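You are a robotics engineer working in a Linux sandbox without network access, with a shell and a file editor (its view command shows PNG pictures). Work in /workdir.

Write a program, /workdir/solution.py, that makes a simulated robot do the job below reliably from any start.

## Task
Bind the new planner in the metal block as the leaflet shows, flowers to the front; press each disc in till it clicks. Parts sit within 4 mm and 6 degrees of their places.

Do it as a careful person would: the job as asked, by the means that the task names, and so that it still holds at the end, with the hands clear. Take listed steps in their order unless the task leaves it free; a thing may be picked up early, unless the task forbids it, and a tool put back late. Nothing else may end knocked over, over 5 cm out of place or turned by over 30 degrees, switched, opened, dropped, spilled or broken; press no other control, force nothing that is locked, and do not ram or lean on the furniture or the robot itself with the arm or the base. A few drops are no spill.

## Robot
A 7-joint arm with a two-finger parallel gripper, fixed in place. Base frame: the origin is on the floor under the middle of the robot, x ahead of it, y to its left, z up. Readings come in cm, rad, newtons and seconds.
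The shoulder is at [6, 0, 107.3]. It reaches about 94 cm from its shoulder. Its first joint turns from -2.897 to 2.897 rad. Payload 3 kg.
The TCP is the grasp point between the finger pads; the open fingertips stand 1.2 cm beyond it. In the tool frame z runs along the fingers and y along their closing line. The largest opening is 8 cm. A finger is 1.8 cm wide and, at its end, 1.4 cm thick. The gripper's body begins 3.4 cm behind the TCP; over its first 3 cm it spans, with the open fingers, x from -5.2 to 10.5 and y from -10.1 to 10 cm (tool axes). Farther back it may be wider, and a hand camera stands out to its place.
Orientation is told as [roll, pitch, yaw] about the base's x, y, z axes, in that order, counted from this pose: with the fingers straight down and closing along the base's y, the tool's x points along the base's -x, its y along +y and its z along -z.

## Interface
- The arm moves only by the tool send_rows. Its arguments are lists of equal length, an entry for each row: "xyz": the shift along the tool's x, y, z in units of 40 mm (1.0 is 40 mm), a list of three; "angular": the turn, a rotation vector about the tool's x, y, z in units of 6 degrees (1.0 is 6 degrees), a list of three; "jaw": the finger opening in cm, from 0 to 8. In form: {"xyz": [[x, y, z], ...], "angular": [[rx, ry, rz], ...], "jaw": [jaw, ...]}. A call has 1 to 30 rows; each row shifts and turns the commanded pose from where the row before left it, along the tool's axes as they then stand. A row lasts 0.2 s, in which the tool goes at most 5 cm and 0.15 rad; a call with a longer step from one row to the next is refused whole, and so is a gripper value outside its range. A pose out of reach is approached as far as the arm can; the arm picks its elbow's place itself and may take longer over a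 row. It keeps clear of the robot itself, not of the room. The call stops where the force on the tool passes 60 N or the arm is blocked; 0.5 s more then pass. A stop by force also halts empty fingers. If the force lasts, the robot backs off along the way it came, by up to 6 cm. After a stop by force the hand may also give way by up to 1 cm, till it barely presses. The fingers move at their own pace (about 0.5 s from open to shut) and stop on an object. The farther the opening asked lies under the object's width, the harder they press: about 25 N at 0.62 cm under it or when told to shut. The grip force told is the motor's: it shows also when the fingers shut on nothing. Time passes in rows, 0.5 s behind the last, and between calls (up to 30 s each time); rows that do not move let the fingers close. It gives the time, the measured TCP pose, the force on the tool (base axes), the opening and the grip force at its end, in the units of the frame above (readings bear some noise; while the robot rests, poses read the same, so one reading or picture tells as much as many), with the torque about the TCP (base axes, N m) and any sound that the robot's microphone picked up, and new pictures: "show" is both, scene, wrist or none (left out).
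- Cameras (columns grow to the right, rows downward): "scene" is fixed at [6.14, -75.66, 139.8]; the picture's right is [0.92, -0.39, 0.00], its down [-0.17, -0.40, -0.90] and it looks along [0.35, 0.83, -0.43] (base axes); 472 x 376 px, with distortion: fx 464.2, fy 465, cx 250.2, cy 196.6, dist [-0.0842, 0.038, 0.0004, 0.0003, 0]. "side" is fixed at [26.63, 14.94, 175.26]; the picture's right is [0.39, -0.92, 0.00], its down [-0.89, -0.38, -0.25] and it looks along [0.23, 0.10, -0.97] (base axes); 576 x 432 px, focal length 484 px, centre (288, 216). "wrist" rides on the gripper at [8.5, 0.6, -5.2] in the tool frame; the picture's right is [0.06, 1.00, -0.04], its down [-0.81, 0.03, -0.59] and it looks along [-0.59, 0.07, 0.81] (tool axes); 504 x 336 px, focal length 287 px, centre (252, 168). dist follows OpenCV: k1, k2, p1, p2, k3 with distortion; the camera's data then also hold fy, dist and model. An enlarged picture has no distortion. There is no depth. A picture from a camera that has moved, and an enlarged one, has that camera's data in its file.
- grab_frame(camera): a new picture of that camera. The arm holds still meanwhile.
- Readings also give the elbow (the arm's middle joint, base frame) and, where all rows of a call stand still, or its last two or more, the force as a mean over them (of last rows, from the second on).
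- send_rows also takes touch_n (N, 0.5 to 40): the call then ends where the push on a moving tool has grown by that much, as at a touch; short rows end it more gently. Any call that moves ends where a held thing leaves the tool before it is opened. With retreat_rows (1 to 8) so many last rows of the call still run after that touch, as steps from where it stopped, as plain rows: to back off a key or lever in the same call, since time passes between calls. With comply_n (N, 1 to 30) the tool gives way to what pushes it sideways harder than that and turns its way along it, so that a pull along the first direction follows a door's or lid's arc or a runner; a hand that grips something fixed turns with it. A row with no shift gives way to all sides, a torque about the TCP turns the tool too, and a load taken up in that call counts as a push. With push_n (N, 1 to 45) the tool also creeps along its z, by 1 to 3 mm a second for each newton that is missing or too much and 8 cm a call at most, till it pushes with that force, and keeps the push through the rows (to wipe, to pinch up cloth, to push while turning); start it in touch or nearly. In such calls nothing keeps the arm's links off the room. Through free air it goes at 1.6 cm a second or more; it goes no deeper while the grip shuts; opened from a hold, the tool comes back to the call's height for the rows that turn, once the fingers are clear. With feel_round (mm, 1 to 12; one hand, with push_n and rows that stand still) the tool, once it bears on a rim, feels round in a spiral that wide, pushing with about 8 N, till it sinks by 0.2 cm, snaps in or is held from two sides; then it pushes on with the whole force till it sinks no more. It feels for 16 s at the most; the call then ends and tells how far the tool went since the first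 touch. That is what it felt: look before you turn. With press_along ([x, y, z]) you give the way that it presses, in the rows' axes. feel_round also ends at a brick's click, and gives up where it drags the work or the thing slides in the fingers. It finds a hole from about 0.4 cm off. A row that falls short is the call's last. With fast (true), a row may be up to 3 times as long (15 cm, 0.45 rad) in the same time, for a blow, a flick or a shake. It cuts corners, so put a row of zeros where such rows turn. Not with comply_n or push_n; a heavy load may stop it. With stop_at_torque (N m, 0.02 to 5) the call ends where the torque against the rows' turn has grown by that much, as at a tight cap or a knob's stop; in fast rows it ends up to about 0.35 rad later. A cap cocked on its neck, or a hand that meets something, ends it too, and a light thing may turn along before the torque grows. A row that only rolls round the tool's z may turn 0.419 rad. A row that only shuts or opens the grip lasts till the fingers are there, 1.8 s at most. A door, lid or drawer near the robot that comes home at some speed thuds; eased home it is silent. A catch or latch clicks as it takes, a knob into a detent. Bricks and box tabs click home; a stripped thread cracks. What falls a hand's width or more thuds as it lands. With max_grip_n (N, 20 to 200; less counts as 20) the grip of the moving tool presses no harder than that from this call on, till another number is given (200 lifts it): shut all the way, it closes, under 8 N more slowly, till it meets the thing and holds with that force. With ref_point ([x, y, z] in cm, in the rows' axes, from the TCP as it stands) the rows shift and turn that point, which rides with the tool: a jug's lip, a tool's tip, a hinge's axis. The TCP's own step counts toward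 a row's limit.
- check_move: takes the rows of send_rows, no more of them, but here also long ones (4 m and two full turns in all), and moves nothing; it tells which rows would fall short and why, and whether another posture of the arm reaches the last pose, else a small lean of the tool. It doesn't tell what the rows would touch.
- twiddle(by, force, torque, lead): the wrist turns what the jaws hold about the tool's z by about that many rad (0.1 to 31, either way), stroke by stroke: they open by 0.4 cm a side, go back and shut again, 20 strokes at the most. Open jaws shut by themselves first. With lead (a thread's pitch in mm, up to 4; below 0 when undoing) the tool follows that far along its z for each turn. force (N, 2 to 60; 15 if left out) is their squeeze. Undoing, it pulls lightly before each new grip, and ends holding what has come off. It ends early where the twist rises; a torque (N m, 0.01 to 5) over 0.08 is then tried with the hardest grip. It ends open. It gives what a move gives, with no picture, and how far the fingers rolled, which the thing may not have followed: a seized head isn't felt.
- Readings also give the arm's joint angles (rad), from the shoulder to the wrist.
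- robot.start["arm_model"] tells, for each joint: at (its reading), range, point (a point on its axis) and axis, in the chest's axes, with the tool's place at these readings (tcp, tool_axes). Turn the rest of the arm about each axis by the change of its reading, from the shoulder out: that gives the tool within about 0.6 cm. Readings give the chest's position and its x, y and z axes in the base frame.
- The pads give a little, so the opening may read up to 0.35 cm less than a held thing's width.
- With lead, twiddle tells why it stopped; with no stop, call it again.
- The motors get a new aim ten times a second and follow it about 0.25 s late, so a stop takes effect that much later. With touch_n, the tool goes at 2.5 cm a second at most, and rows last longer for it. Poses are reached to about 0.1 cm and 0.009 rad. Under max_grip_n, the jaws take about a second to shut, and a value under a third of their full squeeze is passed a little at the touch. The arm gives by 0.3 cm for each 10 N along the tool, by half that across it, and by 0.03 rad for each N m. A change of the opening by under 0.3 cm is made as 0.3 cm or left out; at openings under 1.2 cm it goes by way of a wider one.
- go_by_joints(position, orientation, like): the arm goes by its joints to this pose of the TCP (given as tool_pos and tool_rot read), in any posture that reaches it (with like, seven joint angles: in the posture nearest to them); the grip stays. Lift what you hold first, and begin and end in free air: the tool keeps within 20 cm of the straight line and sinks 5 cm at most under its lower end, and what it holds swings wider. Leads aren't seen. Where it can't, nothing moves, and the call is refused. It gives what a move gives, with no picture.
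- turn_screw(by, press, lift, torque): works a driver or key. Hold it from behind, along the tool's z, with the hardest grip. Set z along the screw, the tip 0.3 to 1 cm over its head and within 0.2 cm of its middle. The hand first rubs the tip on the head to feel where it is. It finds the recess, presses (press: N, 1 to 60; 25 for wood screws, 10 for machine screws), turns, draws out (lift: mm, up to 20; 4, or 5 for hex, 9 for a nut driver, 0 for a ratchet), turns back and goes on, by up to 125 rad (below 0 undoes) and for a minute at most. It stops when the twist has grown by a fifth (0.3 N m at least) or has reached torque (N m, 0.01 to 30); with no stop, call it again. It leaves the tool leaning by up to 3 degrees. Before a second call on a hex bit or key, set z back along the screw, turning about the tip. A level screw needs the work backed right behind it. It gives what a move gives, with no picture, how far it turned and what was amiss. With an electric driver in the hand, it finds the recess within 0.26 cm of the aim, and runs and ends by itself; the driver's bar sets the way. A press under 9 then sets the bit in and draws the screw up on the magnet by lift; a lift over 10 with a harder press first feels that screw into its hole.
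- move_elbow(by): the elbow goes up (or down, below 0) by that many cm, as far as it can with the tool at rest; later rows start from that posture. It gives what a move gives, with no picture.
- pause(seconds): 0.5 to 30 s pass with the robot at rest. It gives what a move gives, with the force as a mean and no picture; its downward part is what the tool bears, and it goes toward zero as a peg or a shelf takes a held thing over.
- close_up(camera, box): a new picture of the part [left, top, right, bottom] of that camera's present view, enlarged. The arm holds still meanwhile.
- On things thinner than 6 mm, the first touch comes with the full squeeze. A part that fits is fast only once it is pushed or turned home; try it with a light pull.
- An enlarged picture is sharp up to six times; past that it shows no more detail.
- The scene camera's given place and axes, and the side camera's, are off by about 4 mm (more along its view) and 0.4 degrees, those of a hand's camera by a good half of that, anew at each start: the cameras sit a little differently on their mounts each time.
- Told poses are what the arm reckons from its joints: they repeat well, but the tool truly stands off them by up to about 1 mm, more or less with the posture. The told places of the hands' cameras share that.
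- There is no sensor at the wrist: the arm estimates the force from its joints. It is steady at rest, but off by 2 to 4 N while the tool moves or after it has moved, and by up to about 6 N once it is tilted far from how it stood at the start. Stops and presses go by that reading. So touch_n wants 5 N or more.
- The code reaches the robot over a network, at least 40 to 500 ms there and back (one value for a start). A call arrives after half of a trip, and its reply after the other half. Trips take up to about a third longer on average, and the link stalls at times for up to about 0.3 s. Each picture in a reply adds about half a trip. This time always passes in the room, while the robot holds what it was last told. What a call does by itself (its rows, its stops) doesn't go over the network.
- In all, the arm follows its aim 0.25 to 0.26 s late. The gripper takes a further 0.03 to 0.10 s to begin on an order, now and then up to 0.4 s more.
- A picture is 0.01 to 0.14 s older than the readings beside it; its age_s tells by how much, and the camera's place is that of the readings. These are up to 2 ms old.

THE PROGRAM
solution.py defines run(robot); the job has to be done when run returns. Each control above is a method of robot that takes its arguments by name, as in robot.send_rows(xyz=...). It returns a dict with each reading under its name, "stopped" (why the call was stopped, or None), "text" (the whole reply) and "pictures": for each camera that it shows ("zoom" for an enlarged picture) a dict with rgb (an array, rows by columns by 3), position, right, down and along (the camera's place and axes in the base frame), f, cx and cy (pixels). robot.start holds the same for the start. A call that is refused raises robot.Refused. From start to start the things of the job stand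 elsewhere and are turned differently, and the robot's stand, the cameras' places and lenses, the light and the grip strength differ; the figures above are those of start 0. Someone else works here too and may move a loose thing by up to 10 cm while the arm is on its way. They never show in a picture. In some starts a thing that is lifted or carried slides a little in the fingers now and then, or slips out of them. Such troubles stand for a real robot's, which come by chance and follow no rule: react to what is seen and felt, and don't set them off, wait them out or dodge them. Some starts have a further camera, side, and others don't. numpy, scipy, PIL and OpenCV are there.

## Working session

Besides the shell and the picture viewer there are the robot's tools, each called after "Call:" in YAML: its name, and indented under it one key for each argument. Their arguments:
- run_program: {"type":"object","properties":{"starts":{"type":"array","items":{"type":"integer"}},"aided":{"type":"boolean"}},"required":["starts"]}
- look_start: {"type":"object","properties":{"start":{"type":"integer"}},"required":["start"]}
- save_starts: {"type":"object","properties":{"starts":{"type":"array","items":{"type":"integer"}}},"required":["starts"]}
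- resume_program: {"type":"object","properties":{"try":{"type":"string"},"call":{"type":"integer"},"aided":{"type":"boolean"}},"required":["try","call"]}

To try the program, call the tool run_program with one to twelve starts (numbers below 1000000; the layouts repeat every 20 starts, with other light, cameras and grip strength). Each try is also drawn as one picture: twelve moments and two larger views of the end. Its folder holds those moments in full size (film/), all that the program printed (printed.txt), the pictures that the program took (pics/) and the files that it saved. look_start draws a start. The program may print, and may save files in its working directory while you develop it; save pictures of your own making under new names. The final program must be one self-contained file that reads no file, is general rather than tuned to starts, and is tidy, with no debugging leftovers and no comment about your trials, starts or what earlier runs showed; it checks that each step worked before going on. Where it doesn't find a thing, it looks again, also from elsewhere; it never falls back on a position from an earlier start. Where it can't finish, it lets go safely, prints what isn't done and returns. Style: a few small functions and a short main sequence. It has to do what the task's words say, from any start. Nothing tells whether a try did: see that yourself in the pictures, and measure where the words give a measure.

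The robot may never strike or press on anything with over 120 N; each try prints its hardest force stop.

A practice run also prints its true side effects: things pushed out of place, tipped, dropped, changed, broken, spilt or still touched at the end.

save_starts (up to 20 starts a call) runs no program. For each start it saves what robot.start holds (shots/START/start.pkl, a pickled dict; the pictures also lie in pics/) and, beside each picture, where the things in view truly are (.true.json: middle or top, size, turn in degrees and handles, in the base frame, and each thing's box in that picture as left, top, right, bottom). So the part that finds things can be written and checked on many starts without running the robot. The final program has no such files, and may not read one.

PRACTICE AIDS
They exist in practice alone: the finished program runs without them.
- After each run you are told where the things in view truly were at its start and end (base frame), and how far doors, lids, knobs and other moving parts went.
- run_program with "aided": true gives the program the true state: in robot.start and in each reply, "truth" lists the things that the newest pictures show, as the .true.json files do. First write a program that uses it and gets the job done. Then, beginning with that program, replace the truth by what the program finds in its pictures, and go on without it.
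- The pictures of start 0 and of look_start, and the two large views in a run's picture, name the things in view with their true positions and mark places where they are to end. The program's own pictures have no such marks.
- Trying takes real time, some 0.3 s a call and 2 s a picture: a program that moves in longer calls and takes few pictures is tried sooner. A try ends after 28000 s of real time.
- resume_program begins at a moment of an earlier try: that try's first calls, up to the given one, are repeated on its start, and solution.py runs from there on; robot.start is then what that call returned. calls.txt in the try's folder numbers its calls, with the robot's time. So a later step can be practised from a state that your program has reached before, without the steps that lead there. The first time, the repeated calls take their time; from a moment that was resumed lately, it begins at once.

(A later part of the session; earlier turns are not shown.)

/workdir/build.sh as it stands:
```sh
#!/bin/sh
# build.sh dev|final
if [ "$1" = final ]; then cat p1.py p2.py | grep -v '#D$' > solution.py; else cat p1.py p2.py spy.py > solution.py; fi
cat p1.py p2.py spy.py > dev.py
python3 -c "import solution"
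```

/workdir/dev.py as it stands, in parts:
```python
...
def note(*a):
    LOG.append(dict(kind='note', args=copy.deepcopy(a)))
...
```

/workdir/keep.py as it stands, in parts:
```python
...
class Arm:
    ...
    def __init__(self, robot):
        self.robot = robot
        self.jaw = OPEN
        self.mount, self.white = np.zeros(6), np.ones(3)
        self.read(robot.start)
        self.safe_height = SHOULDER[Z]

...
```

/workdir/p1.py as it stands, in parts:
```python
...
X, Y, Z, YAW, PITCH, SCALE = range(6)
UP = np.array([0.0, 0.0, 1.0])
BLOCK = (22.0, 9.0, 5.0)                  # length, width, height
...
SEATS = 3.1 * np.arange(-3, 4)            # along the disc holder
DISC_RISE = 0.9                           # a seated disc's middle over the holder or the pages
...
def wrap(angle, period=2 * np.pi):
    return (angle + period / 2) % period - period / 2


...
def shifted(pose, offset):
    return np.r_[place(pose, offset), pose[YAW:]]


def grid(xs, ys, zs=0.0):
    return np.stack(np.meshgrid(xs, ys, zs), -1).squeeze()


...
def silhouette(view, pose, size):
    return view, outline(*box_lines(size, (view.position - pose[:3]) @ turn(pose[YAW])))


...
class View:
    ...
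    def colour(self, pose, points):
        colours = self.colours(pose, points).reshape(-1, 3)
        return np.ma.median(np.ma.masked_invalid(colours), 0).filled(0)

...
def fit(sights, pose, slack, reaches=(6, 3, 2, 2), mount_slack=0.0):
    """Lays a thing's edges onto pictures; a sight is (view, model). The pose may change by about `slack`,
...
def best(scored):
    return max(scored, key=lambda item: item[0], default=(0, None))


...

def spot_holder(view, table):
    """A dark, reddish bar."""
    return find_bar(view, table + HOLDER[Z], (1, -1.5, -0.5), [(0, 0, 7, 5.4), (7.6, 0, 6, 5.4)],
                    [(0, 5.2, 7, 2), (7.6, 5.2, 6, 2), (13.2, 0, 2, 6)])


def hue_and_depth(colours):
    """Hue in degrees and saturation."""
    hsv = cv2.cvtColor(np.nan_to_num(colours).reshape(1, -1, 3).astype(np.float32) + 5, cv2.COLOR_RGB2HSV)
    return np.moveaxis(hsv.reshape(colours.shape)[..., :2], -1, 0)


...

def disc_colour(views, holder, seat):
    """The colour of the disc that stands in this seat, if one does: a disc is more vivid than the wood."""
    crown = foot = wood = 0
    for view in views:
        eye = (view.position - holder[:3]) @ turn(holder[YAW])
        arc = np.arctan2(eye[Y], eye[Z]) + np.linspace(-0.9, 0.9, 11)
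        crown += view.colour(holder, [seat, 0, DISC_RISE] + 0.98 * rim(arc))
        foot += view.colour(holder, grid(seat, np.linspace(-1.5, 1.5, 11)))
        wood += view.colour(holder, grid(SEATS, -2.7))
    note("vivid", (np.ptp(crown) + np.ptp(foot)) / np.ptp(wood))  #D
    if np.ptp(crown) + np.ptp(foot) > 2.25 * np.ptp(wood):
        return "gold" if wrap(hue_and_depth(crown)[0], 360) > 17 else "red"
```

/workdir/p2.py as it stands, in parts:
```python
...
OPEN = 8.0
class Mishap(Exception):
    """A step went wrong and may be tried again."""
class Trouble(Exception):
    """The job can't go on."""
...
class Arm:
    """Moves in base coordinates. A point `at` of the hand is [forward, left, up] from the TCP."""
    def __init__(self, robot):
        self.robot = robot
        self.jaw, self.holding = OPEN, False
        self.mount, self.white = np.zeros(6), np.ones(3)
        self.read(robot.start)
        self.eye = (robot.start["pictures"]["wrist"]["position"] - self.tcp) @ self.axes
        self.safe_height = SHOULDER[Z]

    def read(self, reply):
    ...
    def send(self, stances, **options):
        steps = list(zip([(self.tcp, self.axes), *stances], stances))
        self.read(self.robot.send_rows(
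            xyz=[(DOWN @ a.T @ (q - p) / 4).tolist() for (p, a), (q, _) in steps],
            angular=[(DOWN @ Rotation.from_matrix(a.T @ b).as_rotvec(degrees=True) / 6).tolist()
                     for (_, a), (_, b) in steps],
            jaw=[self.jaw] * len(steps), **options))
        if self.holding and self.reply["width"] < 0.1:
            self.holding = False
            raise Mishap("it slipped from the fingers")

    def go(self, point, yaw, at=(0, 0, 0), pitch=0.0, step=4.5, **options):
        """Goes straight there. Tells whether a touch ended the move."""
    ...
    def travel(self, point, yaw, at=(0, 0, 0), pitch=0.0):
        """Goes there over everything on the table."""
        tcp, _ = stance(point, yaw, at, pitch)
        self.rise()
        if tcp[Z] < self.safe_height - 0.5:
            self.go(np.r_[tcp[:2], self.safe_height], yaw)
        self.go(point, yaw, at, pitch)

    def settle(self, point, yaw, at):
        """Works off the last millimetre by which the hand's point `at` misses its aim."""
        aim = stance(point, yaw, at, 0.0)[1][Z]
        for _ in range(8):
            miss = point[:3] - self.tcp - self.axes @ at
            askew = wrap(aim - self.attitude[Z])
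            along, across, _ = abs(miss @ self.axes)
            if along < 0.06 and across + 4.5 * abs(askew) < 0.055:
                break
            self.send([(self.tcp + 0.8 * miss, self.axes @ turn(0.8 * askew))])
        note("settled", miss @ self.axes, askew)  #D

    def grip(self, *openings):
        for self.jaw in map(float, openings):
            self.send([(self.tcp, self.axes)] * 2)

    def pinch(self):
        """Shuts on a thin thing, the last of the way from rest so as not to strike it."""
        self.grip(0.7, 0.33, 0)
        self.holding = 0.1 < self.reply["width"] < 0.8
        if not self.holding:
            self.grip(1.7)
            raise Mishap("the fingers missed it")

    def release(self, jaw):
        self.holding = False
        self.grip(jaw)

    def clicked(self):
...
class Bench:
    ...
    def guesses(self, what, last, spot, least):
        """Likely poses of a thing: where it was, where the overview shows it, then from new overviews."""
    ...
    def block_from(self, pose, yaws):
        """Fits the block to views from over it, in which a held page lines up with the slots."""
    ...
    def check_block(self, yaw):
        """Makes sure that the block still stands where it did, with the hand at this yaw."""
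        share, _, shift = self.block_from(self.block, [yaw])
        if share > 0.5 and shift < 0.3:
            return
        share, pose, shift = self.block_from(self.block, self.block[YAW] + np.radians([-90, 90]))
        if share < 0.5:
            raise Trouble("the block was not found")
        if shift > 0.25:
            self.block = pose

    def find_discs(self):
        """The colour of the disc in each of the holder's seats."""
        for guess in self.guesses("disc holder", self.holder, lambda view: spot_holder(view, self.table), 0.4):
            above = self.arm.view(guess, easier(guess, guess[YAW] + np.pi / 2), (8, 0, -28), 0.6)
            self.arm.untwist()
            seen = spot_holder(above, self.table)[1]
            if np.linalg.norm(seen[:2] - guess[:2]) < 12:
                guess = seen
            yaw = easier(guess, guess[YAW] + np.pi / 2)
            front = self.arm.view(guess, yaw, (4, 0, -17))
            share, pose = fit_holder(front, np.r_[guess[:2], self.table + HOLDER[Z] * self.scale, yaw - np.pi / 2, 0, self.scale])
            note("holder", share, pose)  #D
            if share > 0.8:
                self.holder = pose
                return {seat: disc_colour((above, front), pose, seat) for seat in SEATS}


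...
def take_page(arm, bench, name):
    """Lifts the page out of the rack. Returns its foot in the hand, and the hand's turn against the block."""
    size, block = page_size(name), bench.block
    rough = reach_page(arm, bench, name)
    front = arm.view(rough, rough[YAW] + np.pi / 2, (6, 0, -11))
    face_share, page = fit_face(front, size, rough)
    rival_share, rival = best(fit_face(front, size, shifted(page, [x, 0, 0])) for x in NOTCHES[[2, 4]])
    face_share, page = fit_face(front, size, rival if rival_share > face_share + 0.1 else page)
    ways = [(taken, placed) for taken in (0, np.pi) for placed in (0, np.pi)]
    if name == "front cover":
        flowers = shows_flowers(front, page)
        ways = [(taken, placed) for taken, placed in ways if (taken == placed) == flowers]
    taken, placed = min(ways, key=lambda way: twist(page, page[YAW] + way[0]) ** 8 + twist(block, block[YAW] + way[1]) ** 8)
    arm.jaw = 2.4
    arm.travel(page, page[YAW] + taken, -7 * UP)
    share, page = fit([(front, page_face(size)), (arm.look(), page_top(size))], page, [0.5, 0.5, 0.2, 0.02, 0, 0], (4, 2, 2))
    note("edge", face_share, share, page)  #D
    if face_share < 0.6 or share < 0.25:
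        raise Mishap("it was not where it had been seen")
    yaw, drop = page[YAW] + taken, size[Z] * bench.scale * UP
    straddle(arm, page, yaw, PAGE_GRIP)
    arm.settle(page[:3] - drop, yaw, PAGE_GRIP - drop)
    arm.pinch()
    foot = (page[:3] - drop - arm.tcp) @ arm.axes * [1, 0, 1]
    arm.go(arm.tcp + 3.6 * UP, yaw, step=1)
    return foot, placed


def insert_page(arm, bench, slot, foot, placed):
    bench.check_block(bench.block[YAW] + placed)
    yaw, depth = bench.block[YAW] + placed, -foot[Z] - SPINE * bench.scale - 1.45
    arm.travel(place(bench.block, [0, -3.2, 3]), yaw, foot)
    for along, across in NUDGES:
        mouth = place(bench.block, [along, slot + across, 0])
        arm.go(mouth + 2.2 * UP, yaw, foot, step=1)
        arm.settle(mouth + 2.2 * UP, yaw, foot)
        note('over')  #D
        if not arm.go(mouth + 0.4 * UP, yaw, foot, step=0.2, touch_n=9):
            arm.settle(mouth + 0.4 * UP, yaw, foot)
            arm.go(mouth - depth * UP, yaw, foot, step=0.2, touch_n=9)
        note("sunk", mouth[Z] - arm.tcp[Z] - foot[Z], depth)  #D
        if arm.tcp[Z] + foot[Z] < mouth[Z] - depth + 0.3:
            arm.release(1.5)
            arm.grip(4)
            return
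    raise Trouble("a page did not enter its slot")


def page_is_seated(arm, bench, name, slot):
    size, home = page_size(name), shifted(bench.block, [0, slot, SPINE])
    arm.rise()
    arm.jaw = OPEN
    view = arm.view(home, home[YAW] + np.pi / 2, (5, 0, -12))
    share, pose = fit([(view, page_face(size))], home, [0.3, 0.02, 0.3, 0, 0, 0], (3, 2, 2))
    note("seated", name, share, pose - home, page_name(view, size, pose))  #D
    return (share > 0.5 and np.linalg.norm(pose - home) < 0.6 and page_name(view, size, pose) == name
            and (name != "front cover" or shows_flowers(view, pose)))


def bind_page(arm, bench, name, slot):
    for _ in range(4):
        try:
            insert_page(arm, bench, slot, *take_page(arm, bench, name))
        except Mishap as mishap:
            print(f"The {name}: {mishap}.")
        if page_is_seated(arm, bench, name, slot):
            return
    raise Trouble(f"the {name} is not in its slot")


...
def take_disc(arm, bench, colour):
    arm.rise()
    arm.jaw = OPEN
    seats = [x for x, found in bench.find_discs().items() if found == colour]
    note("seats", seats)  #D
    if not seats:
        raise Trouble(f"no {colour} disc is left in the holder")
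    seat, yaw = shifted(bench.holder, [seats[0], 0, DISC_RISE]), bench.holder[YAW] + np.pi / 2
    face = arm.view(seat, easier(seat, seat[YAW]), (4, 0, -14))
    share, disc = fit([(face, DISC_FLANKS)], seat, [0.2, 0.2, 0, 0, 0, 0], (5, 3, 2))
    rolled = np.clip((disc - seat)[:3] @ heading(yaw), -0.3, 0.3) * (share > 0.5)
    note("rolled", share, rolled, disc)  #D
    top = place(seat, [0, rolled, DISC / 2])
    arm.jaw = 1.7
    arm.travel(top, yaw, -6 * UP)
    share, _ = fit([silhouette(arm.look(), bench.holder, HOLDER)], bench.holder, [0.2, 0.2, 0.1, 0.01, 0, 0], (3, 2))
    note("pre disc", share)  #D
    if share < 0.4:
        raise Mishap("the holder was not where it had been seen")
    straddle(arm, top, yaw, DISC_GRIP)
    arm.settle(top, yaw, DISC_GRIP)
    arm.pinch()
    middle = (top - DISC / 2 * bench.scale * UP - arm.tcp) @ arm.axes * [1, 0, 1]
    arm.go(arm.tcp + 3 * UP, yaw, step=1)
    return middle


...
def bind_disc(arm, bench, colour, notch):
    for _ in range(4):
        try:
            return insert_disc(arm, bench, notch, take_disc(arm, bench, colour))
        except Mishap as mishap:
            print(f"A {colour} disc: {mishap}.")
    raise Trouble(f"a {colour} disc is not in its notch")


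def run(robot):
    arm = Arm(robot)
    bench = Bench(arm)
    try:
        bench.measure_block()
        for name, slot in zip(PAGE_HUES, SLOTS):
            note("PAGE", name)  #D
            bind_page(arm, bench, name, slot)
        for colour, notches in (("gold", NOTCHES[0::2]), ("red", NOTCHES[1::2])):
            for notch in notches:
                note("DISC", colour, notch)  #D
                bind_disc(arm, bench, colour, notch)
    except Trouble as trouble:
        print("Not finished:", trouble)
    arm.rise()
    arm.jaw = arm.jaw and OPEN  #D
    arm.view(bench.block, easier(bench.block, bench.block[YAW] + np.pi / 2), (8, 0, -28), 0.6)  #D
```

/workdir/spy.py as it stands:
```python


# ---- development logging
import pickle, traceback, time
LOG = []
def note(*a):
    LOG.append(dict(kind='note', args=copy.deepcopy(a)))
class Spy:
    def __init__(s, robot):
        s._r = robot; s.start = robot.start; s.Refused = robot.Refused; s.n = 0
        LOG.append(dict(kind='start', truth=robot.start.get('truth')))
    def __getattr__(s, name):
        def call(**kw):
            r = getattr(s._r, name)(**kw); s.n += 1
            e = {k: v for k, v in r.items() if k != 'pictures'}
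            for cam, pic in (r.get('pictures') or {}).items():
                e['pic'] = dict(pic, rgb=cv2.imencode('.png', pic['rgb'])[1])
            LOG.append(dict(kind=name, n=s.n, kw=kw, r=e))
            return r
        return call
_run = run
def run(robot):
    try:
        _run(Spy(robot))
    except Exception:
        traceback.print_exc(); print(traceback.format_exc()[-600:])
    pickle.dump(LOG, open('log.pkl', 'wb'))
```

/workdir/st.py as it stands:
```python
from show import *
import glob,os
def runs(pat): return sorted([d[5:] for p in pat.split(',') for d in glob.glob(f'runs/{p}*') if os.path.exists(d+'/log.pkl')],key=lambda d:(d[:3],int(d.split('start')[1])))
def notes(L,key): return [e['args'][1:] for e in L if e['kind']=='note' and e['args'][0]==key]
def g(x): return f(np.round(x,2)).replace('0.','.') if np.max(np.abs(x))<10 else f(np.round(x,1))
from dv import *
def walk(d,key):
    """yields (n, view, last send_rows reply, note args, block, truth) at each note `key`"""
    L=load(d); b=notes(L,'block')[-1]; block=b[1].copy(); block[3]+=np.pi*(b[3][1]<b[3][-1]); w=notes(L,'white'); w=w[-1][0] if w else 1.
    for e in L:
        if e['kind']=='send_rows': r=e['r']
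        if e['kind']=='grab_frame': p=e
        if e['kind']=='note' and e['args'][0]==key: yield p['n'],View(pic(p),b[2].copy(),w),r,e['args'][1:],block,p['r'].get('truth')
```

```bash
cd /workdir && python3 - <<'E'
s=open('p2.py').read()
def rep(a,b):
    global s
    assert s.count(a)==1,(a,s.count(a))
    s=s.replace(a,b)
rep('''        self.jaw, self.holding = OPEN, False
''','''        self.jaw = OPEN
        self.taken_at = None                  # TCP and yaw where the thing in the fingers was gripped
''')
rep('''        if self.holding and self.reply["width"] < 0.1:
            self.holding = False
''','''        if self.taken_at and self.reply["width"] < 0.1:
            self.taken_at = None
''')
rep('''        note("settled", miss @ self.axes, askew)  #D
''','''        note("settled", miss @ self.axes, askew)  #D
        if max(along, across) > 0.3:
            raise Mishap("the hand did not get there")
''')
rep('''        self.holding = 0.1 < self.reply["width"] < 0.8
        if not self.holding:
            self.grip(1.7)
            raise Mishap("the fingers missed it")

    def release(self, jaw):
        self.holding = False
        self.grip(jaw)
''','''        if not 0.1 < self.reply["width"] < 0.8:
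            self.grip(1.7)
            raise Mishap("the fingers missed it")
        self.taken_at = self.tcp, self.attitude[Z]

    def release(self, *openings):
        self.taken_at = None
        self.grip(*openings)

    def put_back(self):
        """Sets what the fingers may hold down where it was taken."""
        if self.taken_at:
            tcp, yaw = self.taken_at
            with suppress(Mishap):
                self.travel(tcp + 5 * UP, yaw)
                self.settle(tcp + 5 * UP, yaw, np.zeros(3))
                self.go(tcp, yaw, step=0.2, touch_n=9)
            self.release(1.7)
''')
rep('''            arm.release(1.5)
            arm.grip(4)
            return
    raise Trouble("a page did not enter its slot")''','''            return arm.release(1.5, 4)
    raise Mishap("it did not enter its slot")''')
rep('''            print(f"The {name}: {mishap}.")
''','''            print(f"The {name}: {mishap}.")
            arm.put_back()
''')
rep('''            print(f"A {colour} disc: {mishap}.")
''','''            print(f"A {colour} disc: {mishap}.")
            arm.put_back()
''')
rep('''        print("Not finished:", trouble)
''','''        print("Not finished:", trouble)
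        arm.put_back()
''')
rep("share > 0.5 and np.linalg.norm(pose - home) < 0.6","share > 0.42 and np.linalg.norm(pose - home) < 0.8")
rep("face_share < 0.6 or share < 0.25","face_share < 0.5 or share < 0.2")
rep('''        share, pose, shift = self.block_from(self.block, self.block[YAW] + np.radians([-90, 90]))
        if share < 0.5:
            raise Trouble("the block was not found")
        if shift > 0.25:
            self.block = pose
''','''        for guess in self.guesses("block", self.block, lambda view: spot_moved_block(view, self.block), 0.5):
            share, pose, shift = self.block_from(guess, guess[YAW] + np.radians([-90, 90]))
            if share > 0.5:
                break
        if shift > 0.25:
            self.block = pose
''')
rep('''    def find_discs(self):
        """The colour of the disc in each of the holder's seats."""''','''    def find_disc(self, colour):
        """The pose of the holder's seat that most clearly has a disc of this colour."""''')
rep('''                return {seat: disc_colour((above, front), pose, seat) for seat in SEATS}
''','''                score, seat = best((disc_score((above, front), pose, seat, colour), seat) for seat in SEATS)
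                if score > 1.9:
                    return shifted(pose, [seat, 0, DISC_RISE])
''')
rep('self.guesses("disc holder", self.holder','self.guesses(f"{colour} disc", self.holder')
rep('''    seats = [x for x, found in bench.find_discs().items() if found == colour]
    note("seats", seats)  #D
    if not seats:
        raise Trouble(f"no {colour} disc is left in the holder")
    seat, yaw = shifted(bench.holder, [seats[0], 0, DISC_RISE]), bench.holder[YAW] + np.pi / 2
''','''    seat = bench.find_disc(colour)
    yaw = seat[YAW] + np.pi / 2
''')
open('p2.py','w').write(s)
s=open('p1.py').read()
rep('''def disc_colour(views, holder, seat):
    """The colour of the disc that stands in this seat, if one does: a disc is more vivid than the wood."""''','''def disc_score(views, holder, seat, colour):
    """How much more vivid than the holder's wood this seat shows that colour."""''')
rep('''    if np.ptp(crown) + np.ptp(foot) > 2.25 * np.ptp(wood):
        return "gold" if wrap(hue_and_depth(crown)[0], 360) > 17 else "red"
''','''    seen = "gold" if wrap(hue_and_depth(crown)[0], 360) > 17 else "red"
    return (seen == colour) * (np.ptp(crown) + np.ptp(foot)) / np.ptp(wood)
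''')
rep('''def spot_holder(view, table):''','''def spot_moved_block(view, last):
    """The block's outline near where it was; pages may hide its slots."""
    starts = (shifted(last, offset) for offset in grid(*[np.arange(-10, 11, 2.5)] * 2).reshape(-1, 3))
    return best(fit([silhouette(view, pose, BLOCK)], pose, [2, 2, 0, 0.1, 0, 0], (14, 7, 3, 2)) for pose in starts)


def spot_holder(view, table):''')
open('p1.py','w').write(s)
E
./build.sh dev
```

```text
(no output)
```

Call:
run_program:
  starts: [203,206,207,209,210,212,213,216,217,218,219,220]
  aided: true

```text
start 203: the program ran to its end; ended at 801 s after 442 calls; force stops 0; side effects: none; picture: runs/025_start203/film.png
truly, at the start (base frame, cm): binding block middle [30.0, 75.0, 76.0], turned 173.0 degrees; front cover middle [-0.9, 67.6, 80.2], turned 0.0 degrees; pink section middle [-0.9, 71.6, 79.9], turned 0.0 degrees; yellow section middle [-0.9, 75.5, 79.9], turned 0.0 degrees; blue section middle [-1.0, 59.9, 79.9], turned 180.0 degrees; back cover middle [-1.0, 63.7, 80.2], turned 0.0 degrees; binding disc middle [35.4, 52.8, 76.2], turned 176.0 degrees; binding disc middle [41.4, 52.4, 76.2], turned 176.0 degrees; binding disc middle [38.4, 52.6, 76.2], turned 176.0 degrees; binding disc middle [50.4, 51.8, 76.2], turned 176.0 degrees; binding disc middle [47.4, 52.0, 76.2], turned -2.0 degrees; binding disc middle [44.4, 52.2, 76.2], turned -4.0 degrees; binding disc middle [53.4, 51.6, 76.2], turned -4.0 degrees; page rack middle [-0.9, 67.7, 75.3], turned 0.0 degrees
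truly, at the end (base frame, cm): binding block middle [30.0, 75.0, 76.0], turned 173.0 degrees; front cover middle [30.3, 76.5, 80.2], turned 173.0 degrees; pink section middle [30.2, 75.8, 80.6], turned -7.0 degrees; yellow section middle [30.0, 75.0, 80.6], turned -7.0 degrees; blue section middle [30.0, 74.2, 80.6], turned 173.0 degrees; back cover middle [29.9, 73.4, 80.2], turned -7.0 degrees; binding disc middle [22.7, 75.9, 87.1], turned 173.0 degrees; binding disc middle [30.0, 75.0, 87.1], turned 173.0 degrees; binding disc middle [32.5, 74.7, 87.1], turned 173.0 degrees; binding disc middle [25.1, 75.6, 87.1], turned 173.0 degrees; binding disc middle [27.6, 75.3, 87.1], turned -7.0 degrees; binding disc middle [35.0, 74.3, 87.1], turned -7.0 degrees; binding disc middle [37.4, 74.0, 87.1], turned -7.0 degrees; leaflet middle [33.4, 99.9, 87.8], turned 5.0 degrees; disc rack middle [44.4, 52.2, 74.5], turned -4.0 degrees; page rack middle [-0.9, 67.5, 75.3], turned 0.0 degrees
The pink section: it slipped from the fingers.

start 206: the program ran to its end; ended at 774 s after 427 calls; force stops 0; side effects: none; picture: runs/025_start206/film.png
truly, at the start (base frame, cm): binding block middle [65.0, 3.2, 75.7], turned 73.0 degrees; front cover middle [79.2, 27.4, 79.8], turned -105.0 degrees; pink section middle [83.0, 26.4, 79.5], turned -105.0 degrees; yellow section middle [71.8, 29.4, 79.5], turned 75.0 degrees; blue section middle [86.8, 25.4, 79.5], turned -105.0 degrees; back cover middle [75.4, 28.4, 79.8], turned -105.0 degrees; binding disc middle [66.3, -22.9, 75.9], turned 87.0 degrees; binding disc middle [65.6, -34.9, 75.9], turned 87.0 degrees; binding disc middle [65.2, -40.9, 75.9], turned 87.0 degrees; binding disc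 middle [65.4, -37.9, 75.9], turned 87.0 degrees; binding disc middle [66.1, -25.9, 75.9], turned 87.0 degrees; binding disc middle [65.9, -28.9, 75.9], turned 87.0 degrees; binding disc middle [65.7, -31.9, 75.9], turned 87.0 degrees
truly, at the end (base frame, cm): binding block middle [65.0, 3.2, 75.7], turned 73.0 degrees; front cover middle [66.5, 2.8, 79.8], turned 73.0 degrees; pink section middle [65.8, 3.0, 80.2], turned -107.0 degrees; yellow section middle [64.9, 3.3, 80.2], turned 73.0 degrees; blue section middle [64.2, 3.5, 80.2], turned -107.0 degrees; back cover middle [63.4, 3.7, 79.8], turned -107.0 degrees; binding disc middle [67.0, 10.4, 86.8], turned 74.0 degrees; binding disc middle [64.9, 3.3, 86.8], turned 74.0 degrees; binding disc middle [65.6, 5.7, 86.8], turned 74.0 degrees; binding disc middle [66.3, 8.0, 86.8], turned 74.0 degrees; binding disc middle [64.2, 0.9, 86.8], turned 74.0 degrees; binding disc middle [63.5, -1.4, 86.8], turned 74.0 degrees; binding disc middle [62.8, -3.8, 86.8], turned 74.0 degrees; leaflet middle [99.7, -11.8, 86.4], turned -83.0 degrees; page rack middle [78.7, 27.4, 74.9], turned -105.0 degrees

start 207: the program ran to its end; ended at 661 s after 442 calls; force stops 0; side effects: none; picture: runs/025_start207/film.png
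truly, at the start (base frame, cm): binding block middle [20.1, 47.7, 75.5], turned 142.0 degrees; front cover middle [-3.7, 77.3, 79.5], turned -40.0 degrees; pink section middle [1.2, 83.1, 79.2], turned 140.0 degrees; yellow section middle [-1.2, 80.2, 79.2], turned 140.0 degrees; blue section middle [-8.5, 71.6, 79.2], turned 140.0 degrees; back cover middle [-6.1, 74.4, 79.5], turned -40.0 degrees; binding disc middle [41.9, 31.0, 75.7], turned 102.0 degrees; binding disc middle [39.6, 42.4, 75.7], turned -78.0 degrees; binding disc middle [41.3, 33.8, 75.7], turned 102.0 degrees; binding disc middle [39.0, 45.2, 75.7], turned 102.0 degrees; binding disc middle [40.7, 36.7, 75.7], turned 104.0 degrees; binding disc middle [40.2, 39.5, 75.7], turned -78.0 degrees; binding disc middle [38.4, 48.1, 75.7], turned -78.0 degrees; disc rack middle [40.2, 39.5, 74.0], turned -78.0 degrees
truly, at the end (base frame, cm): binding block middle [20.1, 47.7, 75.5], turned 142.0 degrees; front cover middle [20.9, 48.8, 79.5], turned 142.0 degrees; pink section middle [20.6, 48.3, 79.8], turned 142.0 degrees; yellow section middle [20.0, 47.6, 79.8], turned 142.0 degrees; blue section middle [19.6, 47.1, 79.8], turned 142.0 degrees; back cover middle [19.2, 46.5, 79.5], turned -38.0 degrees; binding disc middle [18.2, 49.1, 86.2], turned 142.0 degrees; binding disc middle [20.0, 47.6, 86.2], turned -38.0 degrees; binding disc middle [21.9, 46.2, 86.2], turned 142.0 degrees; binding disc middle [16.3, 50.6, 86.2], turned 143.0 degrees; binding disc middle [25.7, 43.3, 86.2], turned 143.0 degrees; binding disc middle [23.8, 44.7, 86.2], turned -37.0 degrees; binding disc middle [14.4, 52.0, 86.2], turned -38.0 degrees; disc rack middle [40.2, 39.5, 74.0], turned -78.0 degrees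; leaflet middle [35.5, 86.7, 87.2], turned -24.0 degrees

start 209: the program ran to its end; ended at 656 s after 457 calls; force stops 0; side effects: none; picture: runs/025_start209/film.png
truly, at the start (base frame, cm): binding block middle [70.9, 35.0, 75.6], turned -127.0 degrees; front cover middle [52.0, 65.0, 79.9], turned -78.0 degrees; pink section middle [60.0, 66.7, 79.5], turned 102.0 degrees; yellow section middle [56.0, 65.9, 79.5], turned 102.0 degrees; blue section middle [44.2, 63.3, 79.5], turned 102.0 degrees; back cover middle [48.0, 64.1, 79.9], turned -78.0 degrees; binding disc middle [74.9, 14.3, 75.8], turned -81.0 degrees; binding disc middle [76.9, 1.9, 75.8], turned -81.0 degrees; binding disc middle [75.4, 11.2, 75.8], turned -81.0 degrees; binding disc middle [77.9, -4.3, 75.8], turned -81.0 degrees; binding disc middle [77.4, -1.2, 75.8], turned -82.0 degrees; binding disc middle [75.9, 8.1, 75.8], turned -79.0 degrees; binding disc middle [76.4, 5.0, 75.8], turned -81.0 degrees; disc rack middle [76.5, 5.0, 73.9], turned -81.0 degrees
truly, at the end (base frame, cm): binding block middle [70.9, 35.0, 75.6], turned -127.0 degrees; front cover middle [69.6, 36.1, 79.9], turned -127.0 degrees; pink section middle [70.3, 35.6, 80.3], turned 53.0 degrees; yellow section middle [70.9, 35.1, 80.3], turned 53.0 degrees; blue section middle [71.6, 34.6, 80.3], turned 53.0 degrees; back cover middle [72.2, 34.1, 79.9], turned -127.0 degrees; binding disc middle [66.2, 28.9, 87.1], turned 53.0 degrees; binding disc middle [70.9, 35.1, 87.1], turned 53.0 degrees; binding disc middle [72.5, 37.1, 87.1], turned 52.0 degrees; binding disc middle [67.8, 31.0, 87.1], turned 53.0 degrees; binding disc middle [69.4, 33.0, 87.1], turned 53.0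 degrees; binding disc middle [74.1, 39.1, 87.1], turned 53.0 degrees; binding disc middle [75.6, 41.2, 87.1], turned 52.0 degrees; leaflet middle [92.2, 47.2, 86.7], turned -83.0 degrees; page rack middle [51.2, 64.7, 74.7], turned -78.0 degrees

start 210: the program ran to its end; ended at 739 s after 460 calls; force stops 0; side effects: none; picture: runs/025_start210/film.png
truly, at the start (base frame, cm): binding block middle [50.9, 48.6, 77.0], turned 7.0 degrees; front cover middle [36.7, 68.9, 81.5], turned -59.0 degrees; pink section middle [44.0, 73.3, 81.1], turned 121.0 degrees; yellow section middle [40.4, 71.1, 81.1], turned -59.0 degrees; blue section middle [29.6, 64.7, 81.1], turned -59.0 degrees; back cover middle [33.2, 66.9, 81.5], turned -59.0 degrees; binding disc middle [69.2, 45.4, 77.2], turned -69.0 degrees; binding disc middle [73.8, 33.3, 77.2], turned -69.0 degrees; binding disc middle [70.3, 42.3, 77.2], turned -69.0 degrees; binding disc middle [75.0, 30.2, 77.2], turned -69.0 degrees; binding disc middle [71.5, 39.3, 77.2], turned -69.0 degrees; binding disc middle [76.1, 27.2, 77.2], turned -70.0 degrees; binding disc middle [72.7, 36.3, 77.2], turned -69.0 degrees
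truly, at the end (base frame, cm): binding block middle [50.9, 48.6, 77.0], turned 7.0 degrees; front cover middle [51.1, 46.9, 81.5], turned 7.0 degrees; pink section middle [51.0, 47.7, 81.9], turned 7.0 degrees; yellow section middle [50.9, 48.6, 81.9], turned -173.0 degrees; blue section middle [50.8, 49.5, 81.9], turned -173.0 degrees; back cover middle [50.7, 50.3, 81.5], turned -173.0 degrees; binding disc middle [58.8, 49.6, 88.9], turned 7.0 degrees; binding disc middle [45.7, 47.9, 88.9], turned 7.0 degrees; binding disc middle [53.5, 49.1, 88.9], turned 7.0 degrees; binding disc middle [50.9, 48.6, 88.9], turned 7.0 degrees; binding disc middle [48.3, 48.3, 88.9], turned 7.0 degrees; binding disc middle [56.2, 49.2, 88.9], turned 7.0 degrees; binding disc middle [43.0, 47.6, 88.9], turned 7.0 degrees; page rack middle [36.4, 68.7, 76.2], turned -60.0 degrees; leaflet middle [72.4, 72.8, 86.9], turned -56.0 degrees

start 212: the program ran to its end; ended at 636 s after 439 calls; force stops 0; side effects: none; picture: runs/025_start212/film.png
truly, at the start (base frame, cm): binding block middle [38.3, 55.2, 77.0], turned 53.0 degrees; front cover middle [16.4, 72.4, 81.1], turned -50.0 degrees; pink section middle [19.4, 74.9, 80.8], turned -50.0 degrees; yellow section middle [10.6, 67.5, 80.8], turned 130.0 degrees; blue section middle [22.3, 77.4, 80.8], turned -50.0 degrees; back cover middle [13.4, 69.9, 81.1], turned -50.0 degrees; binding disc middle [57.0, 46.0, 77.2], turned 114.0 degrees; binding disc middle [60.5, 37.8, 77.2], turned 111.0 degrees; binding disc middle [58.1, 43.3, 77.2], turned 114.0 degrees; binding disc middle [61.7, 35.1, 77.2], turned -66.0 degrees; binding disc middle [64.1, 29.6, 77.2], turned -66.0 degrees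; binding disc middle [59.3, 40.5, 77.2], turned -66.0 degrees; binding disc middle [62.9, 32.4, 77.2], turned -66.0 degrees; disc rack middle [60.5, 37.8, 75.4], turned -66.0 degrees
truly, at the end (base frame, cm): binding block middle [38.3, 55.2, 77.0], turned 53.0 degrees; front cover middle [39.6, 54.2, 81.1], turned 53.0 degrees; pink section middle [38.9, 54.7, 81.4], turned -127.0 degrees; yellow section middle [38.3, 55.2, 81.4], turned 53.0 degrees; blue section middle [37.7, 55.6, 81.4], turned -127.0 degrees; back cover middle [37.1, 56.0, 81.1], turned -127.0 degrees; binding disc middle [42.7, 61.0, 87.9], turned -127.0 degrees; binding disc middle [35.3, 51.3, 87.9], turned -127.0 degrees; binding disc middle [39.7, 57.1, 87.9], turned -127.0 degrees; binding disc middle [38.3, 55.2, 87.9], turned 53.0 degrees; binding disc middle [36.8, 53.2, 87.9], turned 53.0 degrees; binding disc middle [41.2, 59.1, 87.9], turned 53.0 degrees; binding disc middle [33.9, 49.4, 87.9], turned 53.0 degrees; page rack middle [16.2, 72.2, 76.2], turned -50.0 degrees; leaflet middle [65.3, 67.8, 87.4], turned -33.0 degrees

start 213: the program ran to its end; ended at 695 s after 487 calls; force stops 0; side effects: none; picture: runs/025_start213/film.png
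truly, at the start (base frame, cm): binding block middle [73.4, 21.4, 76.6], turned 105.0 degrees; front cover middle [66.2, 48.3, 80.6], turned -85.0 degrees; pink section middle [69.9, 48.7, 80.3], turned -85.0 degrees; yellow section middle [58.8, 47.7, 80.3], turned 95.0 degrees; blue section middle [73.6, 49.0, 80.3], turned -85.0 degrees; back cover middle [62.4, 48.0, 80.6], turned -85.0 degrees; binding disc middle [72.7, -5.5, 76.8], turned 134.0 degrees; binding disc middle [68.7, -1.4, 76.8], turned 134.0 degrees; binding disc middle [64.7, 2.7, 76.8], turned 134.0 degrees; binding disc middle [62.7, 4.8, 76.8], turned 134.0 degrees; binding disc middle [66.7, 0.6, 76.8], turned 134.0 degrees; binding disc middle [74.7, -7.6, 76.8], turned 134.0 degrees; binding disc middle [70.7, -3.5, 76.8], turned -47.0 degrees; disc rack middle [68.7, -1.4, 75.2], turned -46.0 degrees
truly, at the end (base frame, cm): binding block middle [73.4, 21.4, 76.6], turned 105.0 degrees; front cover middle [74.9, 21.8, 80.6], turned 105.0 degrees; pink section middle [74.1, 21.6, 81.0], turned -75.0 degrees; yellow section middle [73.4, 21.5, 81.0], turned 105.0 degrees; blue section middle [72.7, 21.2, 81.0], turned -75.0 degrees; back cover middle [72.0, 21.0, 80.6], turned -75.0 degrees; binding disc middle [72.8, 23.7, 87.2], turned 105.0 degrees; binding disc middle [74.6, 16.9, 87.2], turned 106.0 degrees; binding disc middle [71.6, 28.3, 87.2], turned 105.0 degrees; binding disc middle [72.2, 26.0, 87.2], turned 106.0 degrees; binding disc middle [75.2, 14.6, 87.2], turned 105.0 degrees; binding disc middle [73.4, 21.5, 87.2], turned 105.0 degrees; binding disc middle [74.0, 19.2, 87.2], turned -75.0 degrees; leaflet middle [94.3, 34.5, 86.6], turned -72.0 degrees; disc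 rack middle [68.7, -1.4, 75.2], turned -46.0 degrees; page rack middle [65.3, 48.2, 75.9], turned -85.0 degrees
The pink section: it slipped from the fingers.

start 216: the program ran to its end; ended at 719 s after 421 calls; force stops 0; side effects: none; picture: runs/025_start216/film.png
truly, at the start (base frame, cm): binding block middle [33.9, 42.4, 76.5], turned 90.0 degrees; front cover middle [8.3, 62.7, 80.6], turned -56.0 degrees; pink section middle [14.8, 67.2, 80.3], turned 124.0 degrees; yellow section middle [11.6, 65.0, 80.3], turned -56.0 degrees; blue section middle [2.0, 58.4, 80.3], turned -56.0 degrees; back cover middle [5.1, 60.5, 80.6], turned -56.0 degrees; binding disc middle [54.1, 27.0, 76.7], turned -42.0 degrees; binding disc middle [56.4, 25.0, 76.7], turned -42.0 degrees; binding disc middle [47.5, 33.0, 76.7], turned 140.0 degrees; binding disc middle [45.3, 35.0, 76.7], turned -42.0 degrees; binding disc middle [58.6, 23.0, 76.7], turned -42.0 degrees; binding disc middle [49.7, 31.0, 76.7], turned -42.0 degrees; binding disc middle [51.9, 29.0, 76.7], turned 138.0 degrees; leaflet middle [50.2, 62.3, 87.3], turned -55.0 degrees; disc rack middle [51.9, 29.0, 74.9], turned -42.0 degrees; page rack middle [8.4, 62.8, 75.7], turned -56.0 degrees
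truly, at the end (base frame, cm): binding block middle [33.9, 42.4, 76.5], turned 90.0 degrees; front cover middle [35.5, 42.4, 80.6], turned 90.0 degrees; pink section middle [34.7, 42.4, 81.0], turned 90.0 degrees; yellow section middle [33.9, 42.4, 81.0], turned -90.0 degrees; blue section middle [33.0, 42.4, 81.0], turned -90.0 degrees; back cover middle [32.3, 42.4, 80.6], turned -90.0 degrees; binding disc middle [33.9, 39.9, 87.5], turned 90.0 degrees; binding disc middle [33.9, 42.4, 87.5], turned 90.0 degrees; binding disc middle [33.9, 44.8, 87.5], turned -90.0 degrees; binding disc middle [33.9, 47.3, 87.5], turned 90.0 degrees; binding disc middle [33.9, 49.7, 87.5], turned 91.0 degrees; binding disc middle [33.9, 37.5, 87.5], turned 90.0 degrees; binding disc middle [33.9, 35.0, 87.5], turned -90.0 degrees; leaflet middle [50.2, 62.3, 87.3], turned -55.0 degrees; page rack middle [8.5, 62.9, 75.7], turned -56.0 degrees; disc rack middle [51.9, 29.0, 74.9], turned -42.0 degrees

start 217: the program ran to its end; ended at 685 s after 457 calls; force stops 0; side effects: none; picture: runs/025_start217/film.png
truly, at the start (base frame, cm): binding block middle [17.8, 56.1, 77.3], turned 38.0 degrees; front cover middle [2.2, 69.1, 81.7], turned -18.0 degrees; pink section middle [1.0, 65.3, 81.3], turned 162.0 degrees; yellow section middle [4.6, 76.9, 81.3], turned -18.0 degrees; blue section middle [5.8, 80.8, 81.3], turned -18.0 degrees; back cover middle [3.4, 72.9, 81.7], turned -18.0 degrees; binding disc middle [31.3, 47.1, 77.5], turned -34.0 degrees; binding disc middle [39.1, 41.8, 77.5], turned -34.0 degrees; binding disc middle [33.9, 45.4, 77.5], turned -34.0 degrees; binding disc middle [44.3, 38.3, 77.5], turned -34.0 degrees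; binding disc middle [36.5, 43.6, 77.5], turned -35.0 degrees; binding disc middle [47.0, 36.6, 77.5], turned -34.0 degrees; binding disc middle [41.7, 40.1, 77.5], turned -34.0 degrees; page rack middle [3.4, 73.0, 76.5], turned -18.0 degrees
truly, at the end (base frame, cm): binding block middle [17.8, 56.1, 77.3], turned 38.0 degrees; front cover middle [18.8, 54.8, 81.7], turned 38.0 degrees; pink section middle [18.3, 55.4, 82.0], turned 38.0 degrees; yellow section middle [17.8, 56.1, 82.0], turned -142.0 degrees; blue section middle [17.3, 56.7, 82.0], turned -142.0 degrees; back cover middle [16.8, 57.4, 81.7], turned -142.0 degrees; binding disc middle [15.8, 54.5, 88.9], turned 38.0 degrees; binding disc middle [13.7, 52.9, 88.9], turned 38.0 degrees; binding disc middle [23.8, 60.9, 88.9], turned 39.0 degrees; binding disc middle [17.8, 56.1, 88.9], turned 39.0 degrees; binding disc middle [11.7, 51.3, 88.9], turned 38.0 degrees; binding disc middle [21.8, 59.3, 88.9], turned 38.0 degrees; binding disc middle [19.8, 57.7, 88.9], turned 38.0 degrees; page rack middle [3.3, 73.0, 76.5], turned -17.0 degrees; leaflet middle [35.8, 87.1, 87.4], turned -27.0 degrees

start 218: the program ran to its end; ended at 649 s after 424 calls; force stops 0; side effects: none; picture: runs/025_start218/film.png
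truly, at the start (base frame, cm): binding block middle [35.8, 44.1, 77.4], turned 46.0 degrees; front cover middle [24.0, 74.0, 81.9], turned -51.0 degrees; pink section middle [27.3, 76.7, 81.5], turned -51.0 degrees; yellow section middle [17.5, 68.7, 81.5], turned 129.0 degrees; blue section middle [30.5, 79.4, 81.5], turned -51.0 degrees; back cover middle [20.7, 71.3, 81.9], turned -51.0 degrees; binding disc middle [48.5, 25.0, 77.6], turned -55.0 degrees; binding disc middle [56.1, 14.4, 77.6], turned -55.0 degrees; binding disc middle [50.4, 22.4, 77.6], turned -55.0 degrees; binding disc middle [58.0, 11.8, 77.6], turned -55.0 degrees; binding disc middle [52.3, 19.7, 77.6], turned -55.0 degrees; binding disc middle [59.9, 9.1, 77.6], turned -55.0 degrees; binding disc middle [54.2, 17.1, 77.6], turned -55.0 degrees; page rack middle [24.0, 74.1, 76.5], turned -51.0 degrees
truly, at the end (base frame, cm): binding block middle [35.8, 44.1, 77.4], turned 46.0 degrees; front cover middle [37.0, 42.9, 81.9], turned 46.0 degrees; pink section middle [36.3, 43.5, 82.3], turned -134.0 degrees; yellow section middle [35.7, 44.0, 82.3], turned 46.0 degrees; blue section middle [35.1, 44.6, 82.3], turned -134.0 degrees; back cover middle [34.5, 45.2, 81.9], turned -134.0 degrees; binding disc middle [41.3, 49.8, 89.4], turned 46.0 degrees; binding disc middle [32.0, 40.2, 89.4], turned 46.0 degrees; binding disc middle [37.6, 46.0, 89.4], turned 46.0 degrees; binding disc middle [35.7, 44.0, 89.4], turned 46.0 degrees; binding disc middle [33.9, 42.1, 89.4], turned 46.0 degrees; binding disc middle [39.4, 47.9, 89.4], turned 46.0 degrees; binding disc middle [30.2, 38.3, 89.4], turned 46.0 degrees; page rack middle [23.6, 73.5, 76.5], turned -51.0 degrees

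start 219: the program ran to its end; ended at 655 s after 436 calls; force stops 0; side effects: none; picture: runs/025_start219/film.png
truly, at the start (base frame, cm): binding block middle [24.2, 49.9, 75.8], turned 114.0 degrees; front cover middle [8.3, 71.5, 80.0], turned -55.0 degrees; pink section middle [14.9, 76.1, 79.7], turned 125.0 degrees; yellow section middle [1.9, 67.1, 79.7], turned 125.0 degrees; blue section middle [11.6, 73.8, 79.7], turned 125.0 degrees; back cover middle [5.1, 69.2, 80.0], turned -55.0 degrees; binding disc middle [49.8, 37.1, 76.0], turned -64.0 degrees; binding disc middle [44.4, 48.1, 76.0], turned -64.0 degrees; binding disc middle [51.1, 34.3, 76.0], turned -64.0 degrees; binding disc middle [52.5, 31.6, 76.0], turned 116.0 degrees; binding disc middle [47.1, 42.6, 76.0], turned 116.0 degrees; binding disc middle [45.8, 45.3, 76.0], turned -64.0 degrees; binding disc middle [48.4, 39.8, 76.0], turned 116.0 degrees; page rack middle [8.4, 71.6, 75.0], turned -55.0 degrees
truly, at the end (base frame, cm): binding block middle [24.2, 49.9, 75.8], turned 114.0 degrees; front cover middle [25.7, 50.5, 80.0], turned 114.0 degrees; pink section middle [24.9, 50.2, 80.4], turned 114.0 degrees; yellow section middle [24.3, 49.9, 80.4], turned 114.0 degrees; blue section middle [23.5, 49.5, 80.4], turned 114.0 degrees; back cover middle [22.7, 49.2, 80.0], turned -66.0 degrees; binding disc middle [25.3, 47.6, 87.0], turned 115.0 degrees; binding disc middle [22.2, 54.4, 87.0], turned 115.0 degrees; binding disc middle [21.2, 56.7, 87.0], turned 114.0 degrees; binding disc middle [26.3, 45.3, 87.0], turned -66.0 degrees; binding disc middle [23.2, 52.1, 87.0], turned -65.0 degrees; binding disc middle [24.3, 49.9, 87.0], turned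 115.0 degrees; binding disc middle [27.4, 43.0, 87.0], turned -65.0 degrees; page rack middle [8.4, 71.5, 75.0], turned -55.0 degrees

start 220: the program ran to its end; ended at 759 s after 426 calls; force stops 0; side effects: none; picture: runs/025_start220/film.png
truly, at the start (base frame, cm): binding block middle [47.8, 27.5, 76.8], turned 27.0 degrees; front cover middle [49.0, 51.5, 81.1], turned -71.0 degrees; pink section middle [56.7, 54.2, 80.7], turned 109.0 degrees; yellow section middle [41.6, 49.0, 80.7], turned 109.0 degrees; blue section middle [52.9, 52.9, 80.7], turned 109.0 degrees; back cover middle [45.2, 50.2, 81.1], turned -71.0 degrees; binding disc middle [61.3, 9.8, 77.0], turned -124.0 degrees; binding disc middle [57.8, 4.7, 77.0], turned -124.0 degrees; binding disc middle [59.5, 7.2, 77.0], turned -124.0 degrees; binding disc middle [52.5, -3.0, 77.0], turned -124.0 degrees; binding disc middle [54.3, -0.5, 77.0], turned -124.0 degrees; binding disc middle [50.8, -5.6, 77.0], turned -126.0 degrees; binding disc middle [56.0, 2.1, 77.0], turned -124.0 degrees; disc rack middle [55.9, 2.2, 75.2], turned -124.0 degrees; leaflet middle [86.6, 19.2, 87.9], turned -88.0 degrees
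truly, at the end (base frame, cm): binding block middle [47.8, 27.5, 76.8], turned 27.0 degrees; front cover middle [48.5, 26.2, 81.1], turned 27.0 degrees; pink section middle [48.2, 26.8, 81.4], turned 27.0 degrees; yellow section middle [47.9, 27.5, 81.4], turned 27.0 degrees; blue section middle [47.4, 28.3, 81.4], turned 27.0 degrees; back cover middle [47.1, 29.0, 81.1], turned -153.0 degrees; binding disc middle [54.7, 31.0, 88.2], turned 27.0 degrees; binding disc middle [43.3, 25.2, 88.2], turned 27.0 degrees; binding disc middle [50.1, 28.7, 88.2], turned 27.0 degrees; binding disc middle [47.9, 27.5, 88.2], turned 27.0 degrees; binding disc middle [45.6, 26.4, 88.2], turned 27.0 degrees; binding disc middle [52.4, 29.8, 88.2], turned 27.0 degrees; binding disc middle [41.1, 24.1, 88.2], turned 27.0 degrees; page rack middle [49.1, 51.6, 76.0], turned -71.0 degrees
```

```bash
cd /workdir && python3 res.py 025 | cut -c1-200; python3 ev.py 025; cp p1.py p1_025.py; cp p2.py p2_025.py
```

```text
025_start203 t800 OK  p.15 d.13 F|28|||||28| blk1. chk1./.1 face.82 edge.59 seat.21/.19 hold.96 pre.87 roll.5 viv1.72/3.51 j3 1. u1 The pink section: it slipped from the fingers.
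025_start206 t773 OK  p.18 d.18 F||||||| blk1. chk.96/.09 face.66 edge.57 seat.74/.39 hold.96 pre.79 roll.57 viv1.6/4.39 j3 .66 u1 
025_start207 t661 OK  p.14 d.15 F||||28|||28 blk1. chk.88/.06 face.66 edge.45 seat.76/.11 hold.96 pre1. roll.64 viv1.74/4.02 j3 .57 u1 
025_start209 t656 OK  p.16 d.1 F||||||| blk1. chk.88/.06 face.92 edge.45 seat.61/.16 hold.94 pre.79 roll.57 viv1.78/3.39 j3 .67 u0 
025_start210 t738 OK  p.1 d.18 F||||||28| blk.97 chk.92/.08 face.82 edge.48 seat.66/.14 hold.94 pre.86 roll.5 viv1.62/3.42 j3 .88 u1 
025_start212 t635 OK  p.15 d.1 F||||||| blk.99 chk.93/.16 face.66 edge.43 seat.47/.1 hold.96 pre.88 roll.57 viv1.86/3.83 j3 1.08 u0 SUNK.01 SUNK.08 SUNK.07 SUNK-.08 SUNK. 
025_start213 t695 OK  p.13 d.14 F||||||| blk1. chk.95/.08 face.82 edge.52 seat.24/.39 hold1. pre.83 roll.5 viv1.58/3.88 j3 .89 u0 The pink section: it slipped from the fingers.
025_start216 t718 OK  p.11 d.06 F||||||| blk1. chk.95/.13 face.84 edge.64 seat.87/.38 hold.94 pre.76 roll.64 viv1.58/4.12 j3 1.74 u3 
025_start217 t685 OK  p.11 d.12 F||||28||28| blk1. chk.88/.12 face.89 edge.63 seat.76/.16 hold1. pre.83 roll.57 viv1.59/3.2 j3 .7 u1 
025_start218 t649 OK  p.15 d.21 F||||||| blk.98 chk.93/.04 face.79 edge.59 seat.76/.17 hold.92 pre.86 roll.64 viv1.69/3.24 j3 .71 u1 
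025_start219 t655 OK  p.13 d.12 F||||||| blk.98 chk.97/.07 face.71 edge.46 seat.68/.2 hold1. pre.85 roll.57 viv1.68/4. j3 .67 u1 
025_start220 t758 OK  p.12 d.13 F|||||||28 blk.94 chk1./.09 face.82 edge.48 seat.87/.14 hold1. pre.83 roll.64 viv1.71/3.74 j3 .68 u2 
025_start203  piLEFT@152(t+3.3 z+4) fr-slide@212(t+20)[-.3 .]t0
025_start206  ye-slide@123(t+5)[-.1 -.4]t0 ye-slide@124(t+8)[. -.3]t0 go-slide@233(t+5)[-.1 -.4] go-slide@294(t+9)[. -.6] go-slide@325(t+6)[-.1 -.4] go-slide@328(t+10)[.1 -.3] re-slide@417(t+8)[-.1 -.5]
025_start207  MOVE@201 page r[0.3 0.4]
025_start209  MOVE@212 page r[0.3 0.1]
025_start210  ba-slide@51(t+8)[-. -.7]t0 ye-slide@123(t+8)[. -.3]t2 fr-slide@212(t+8)[.1 -.]t0 go-slide@263(t+21)[-. .6] go-slide@296(t+24)[.1 .7] go-slide@321(t+12)[-. -.3] go-slide@326(t+21)[.2 1.1] go-slide@358(t+23)[-.1 .7] re-slide@422(t+22)[. .4] re-slide@423(t+24)[.1 1.1] pop@424 re-slide@455(t+23)[. .4]
025_start212  fr-slide@207(t+7)[-.2 .1]t0 re-slide@371(t+9)[.3 -.1] re-slide@398(t+8)[.3 .] re-slide@434(t+16)[.3 -.1]
025_start213  piLEFT@174(t+2.8 z+4) piLEFT@175(t+3.6 z+7)
025_start217  MOVE@170 page r[-0.1 -0.3] MOVE@213 page r[0.1 0.5]
```

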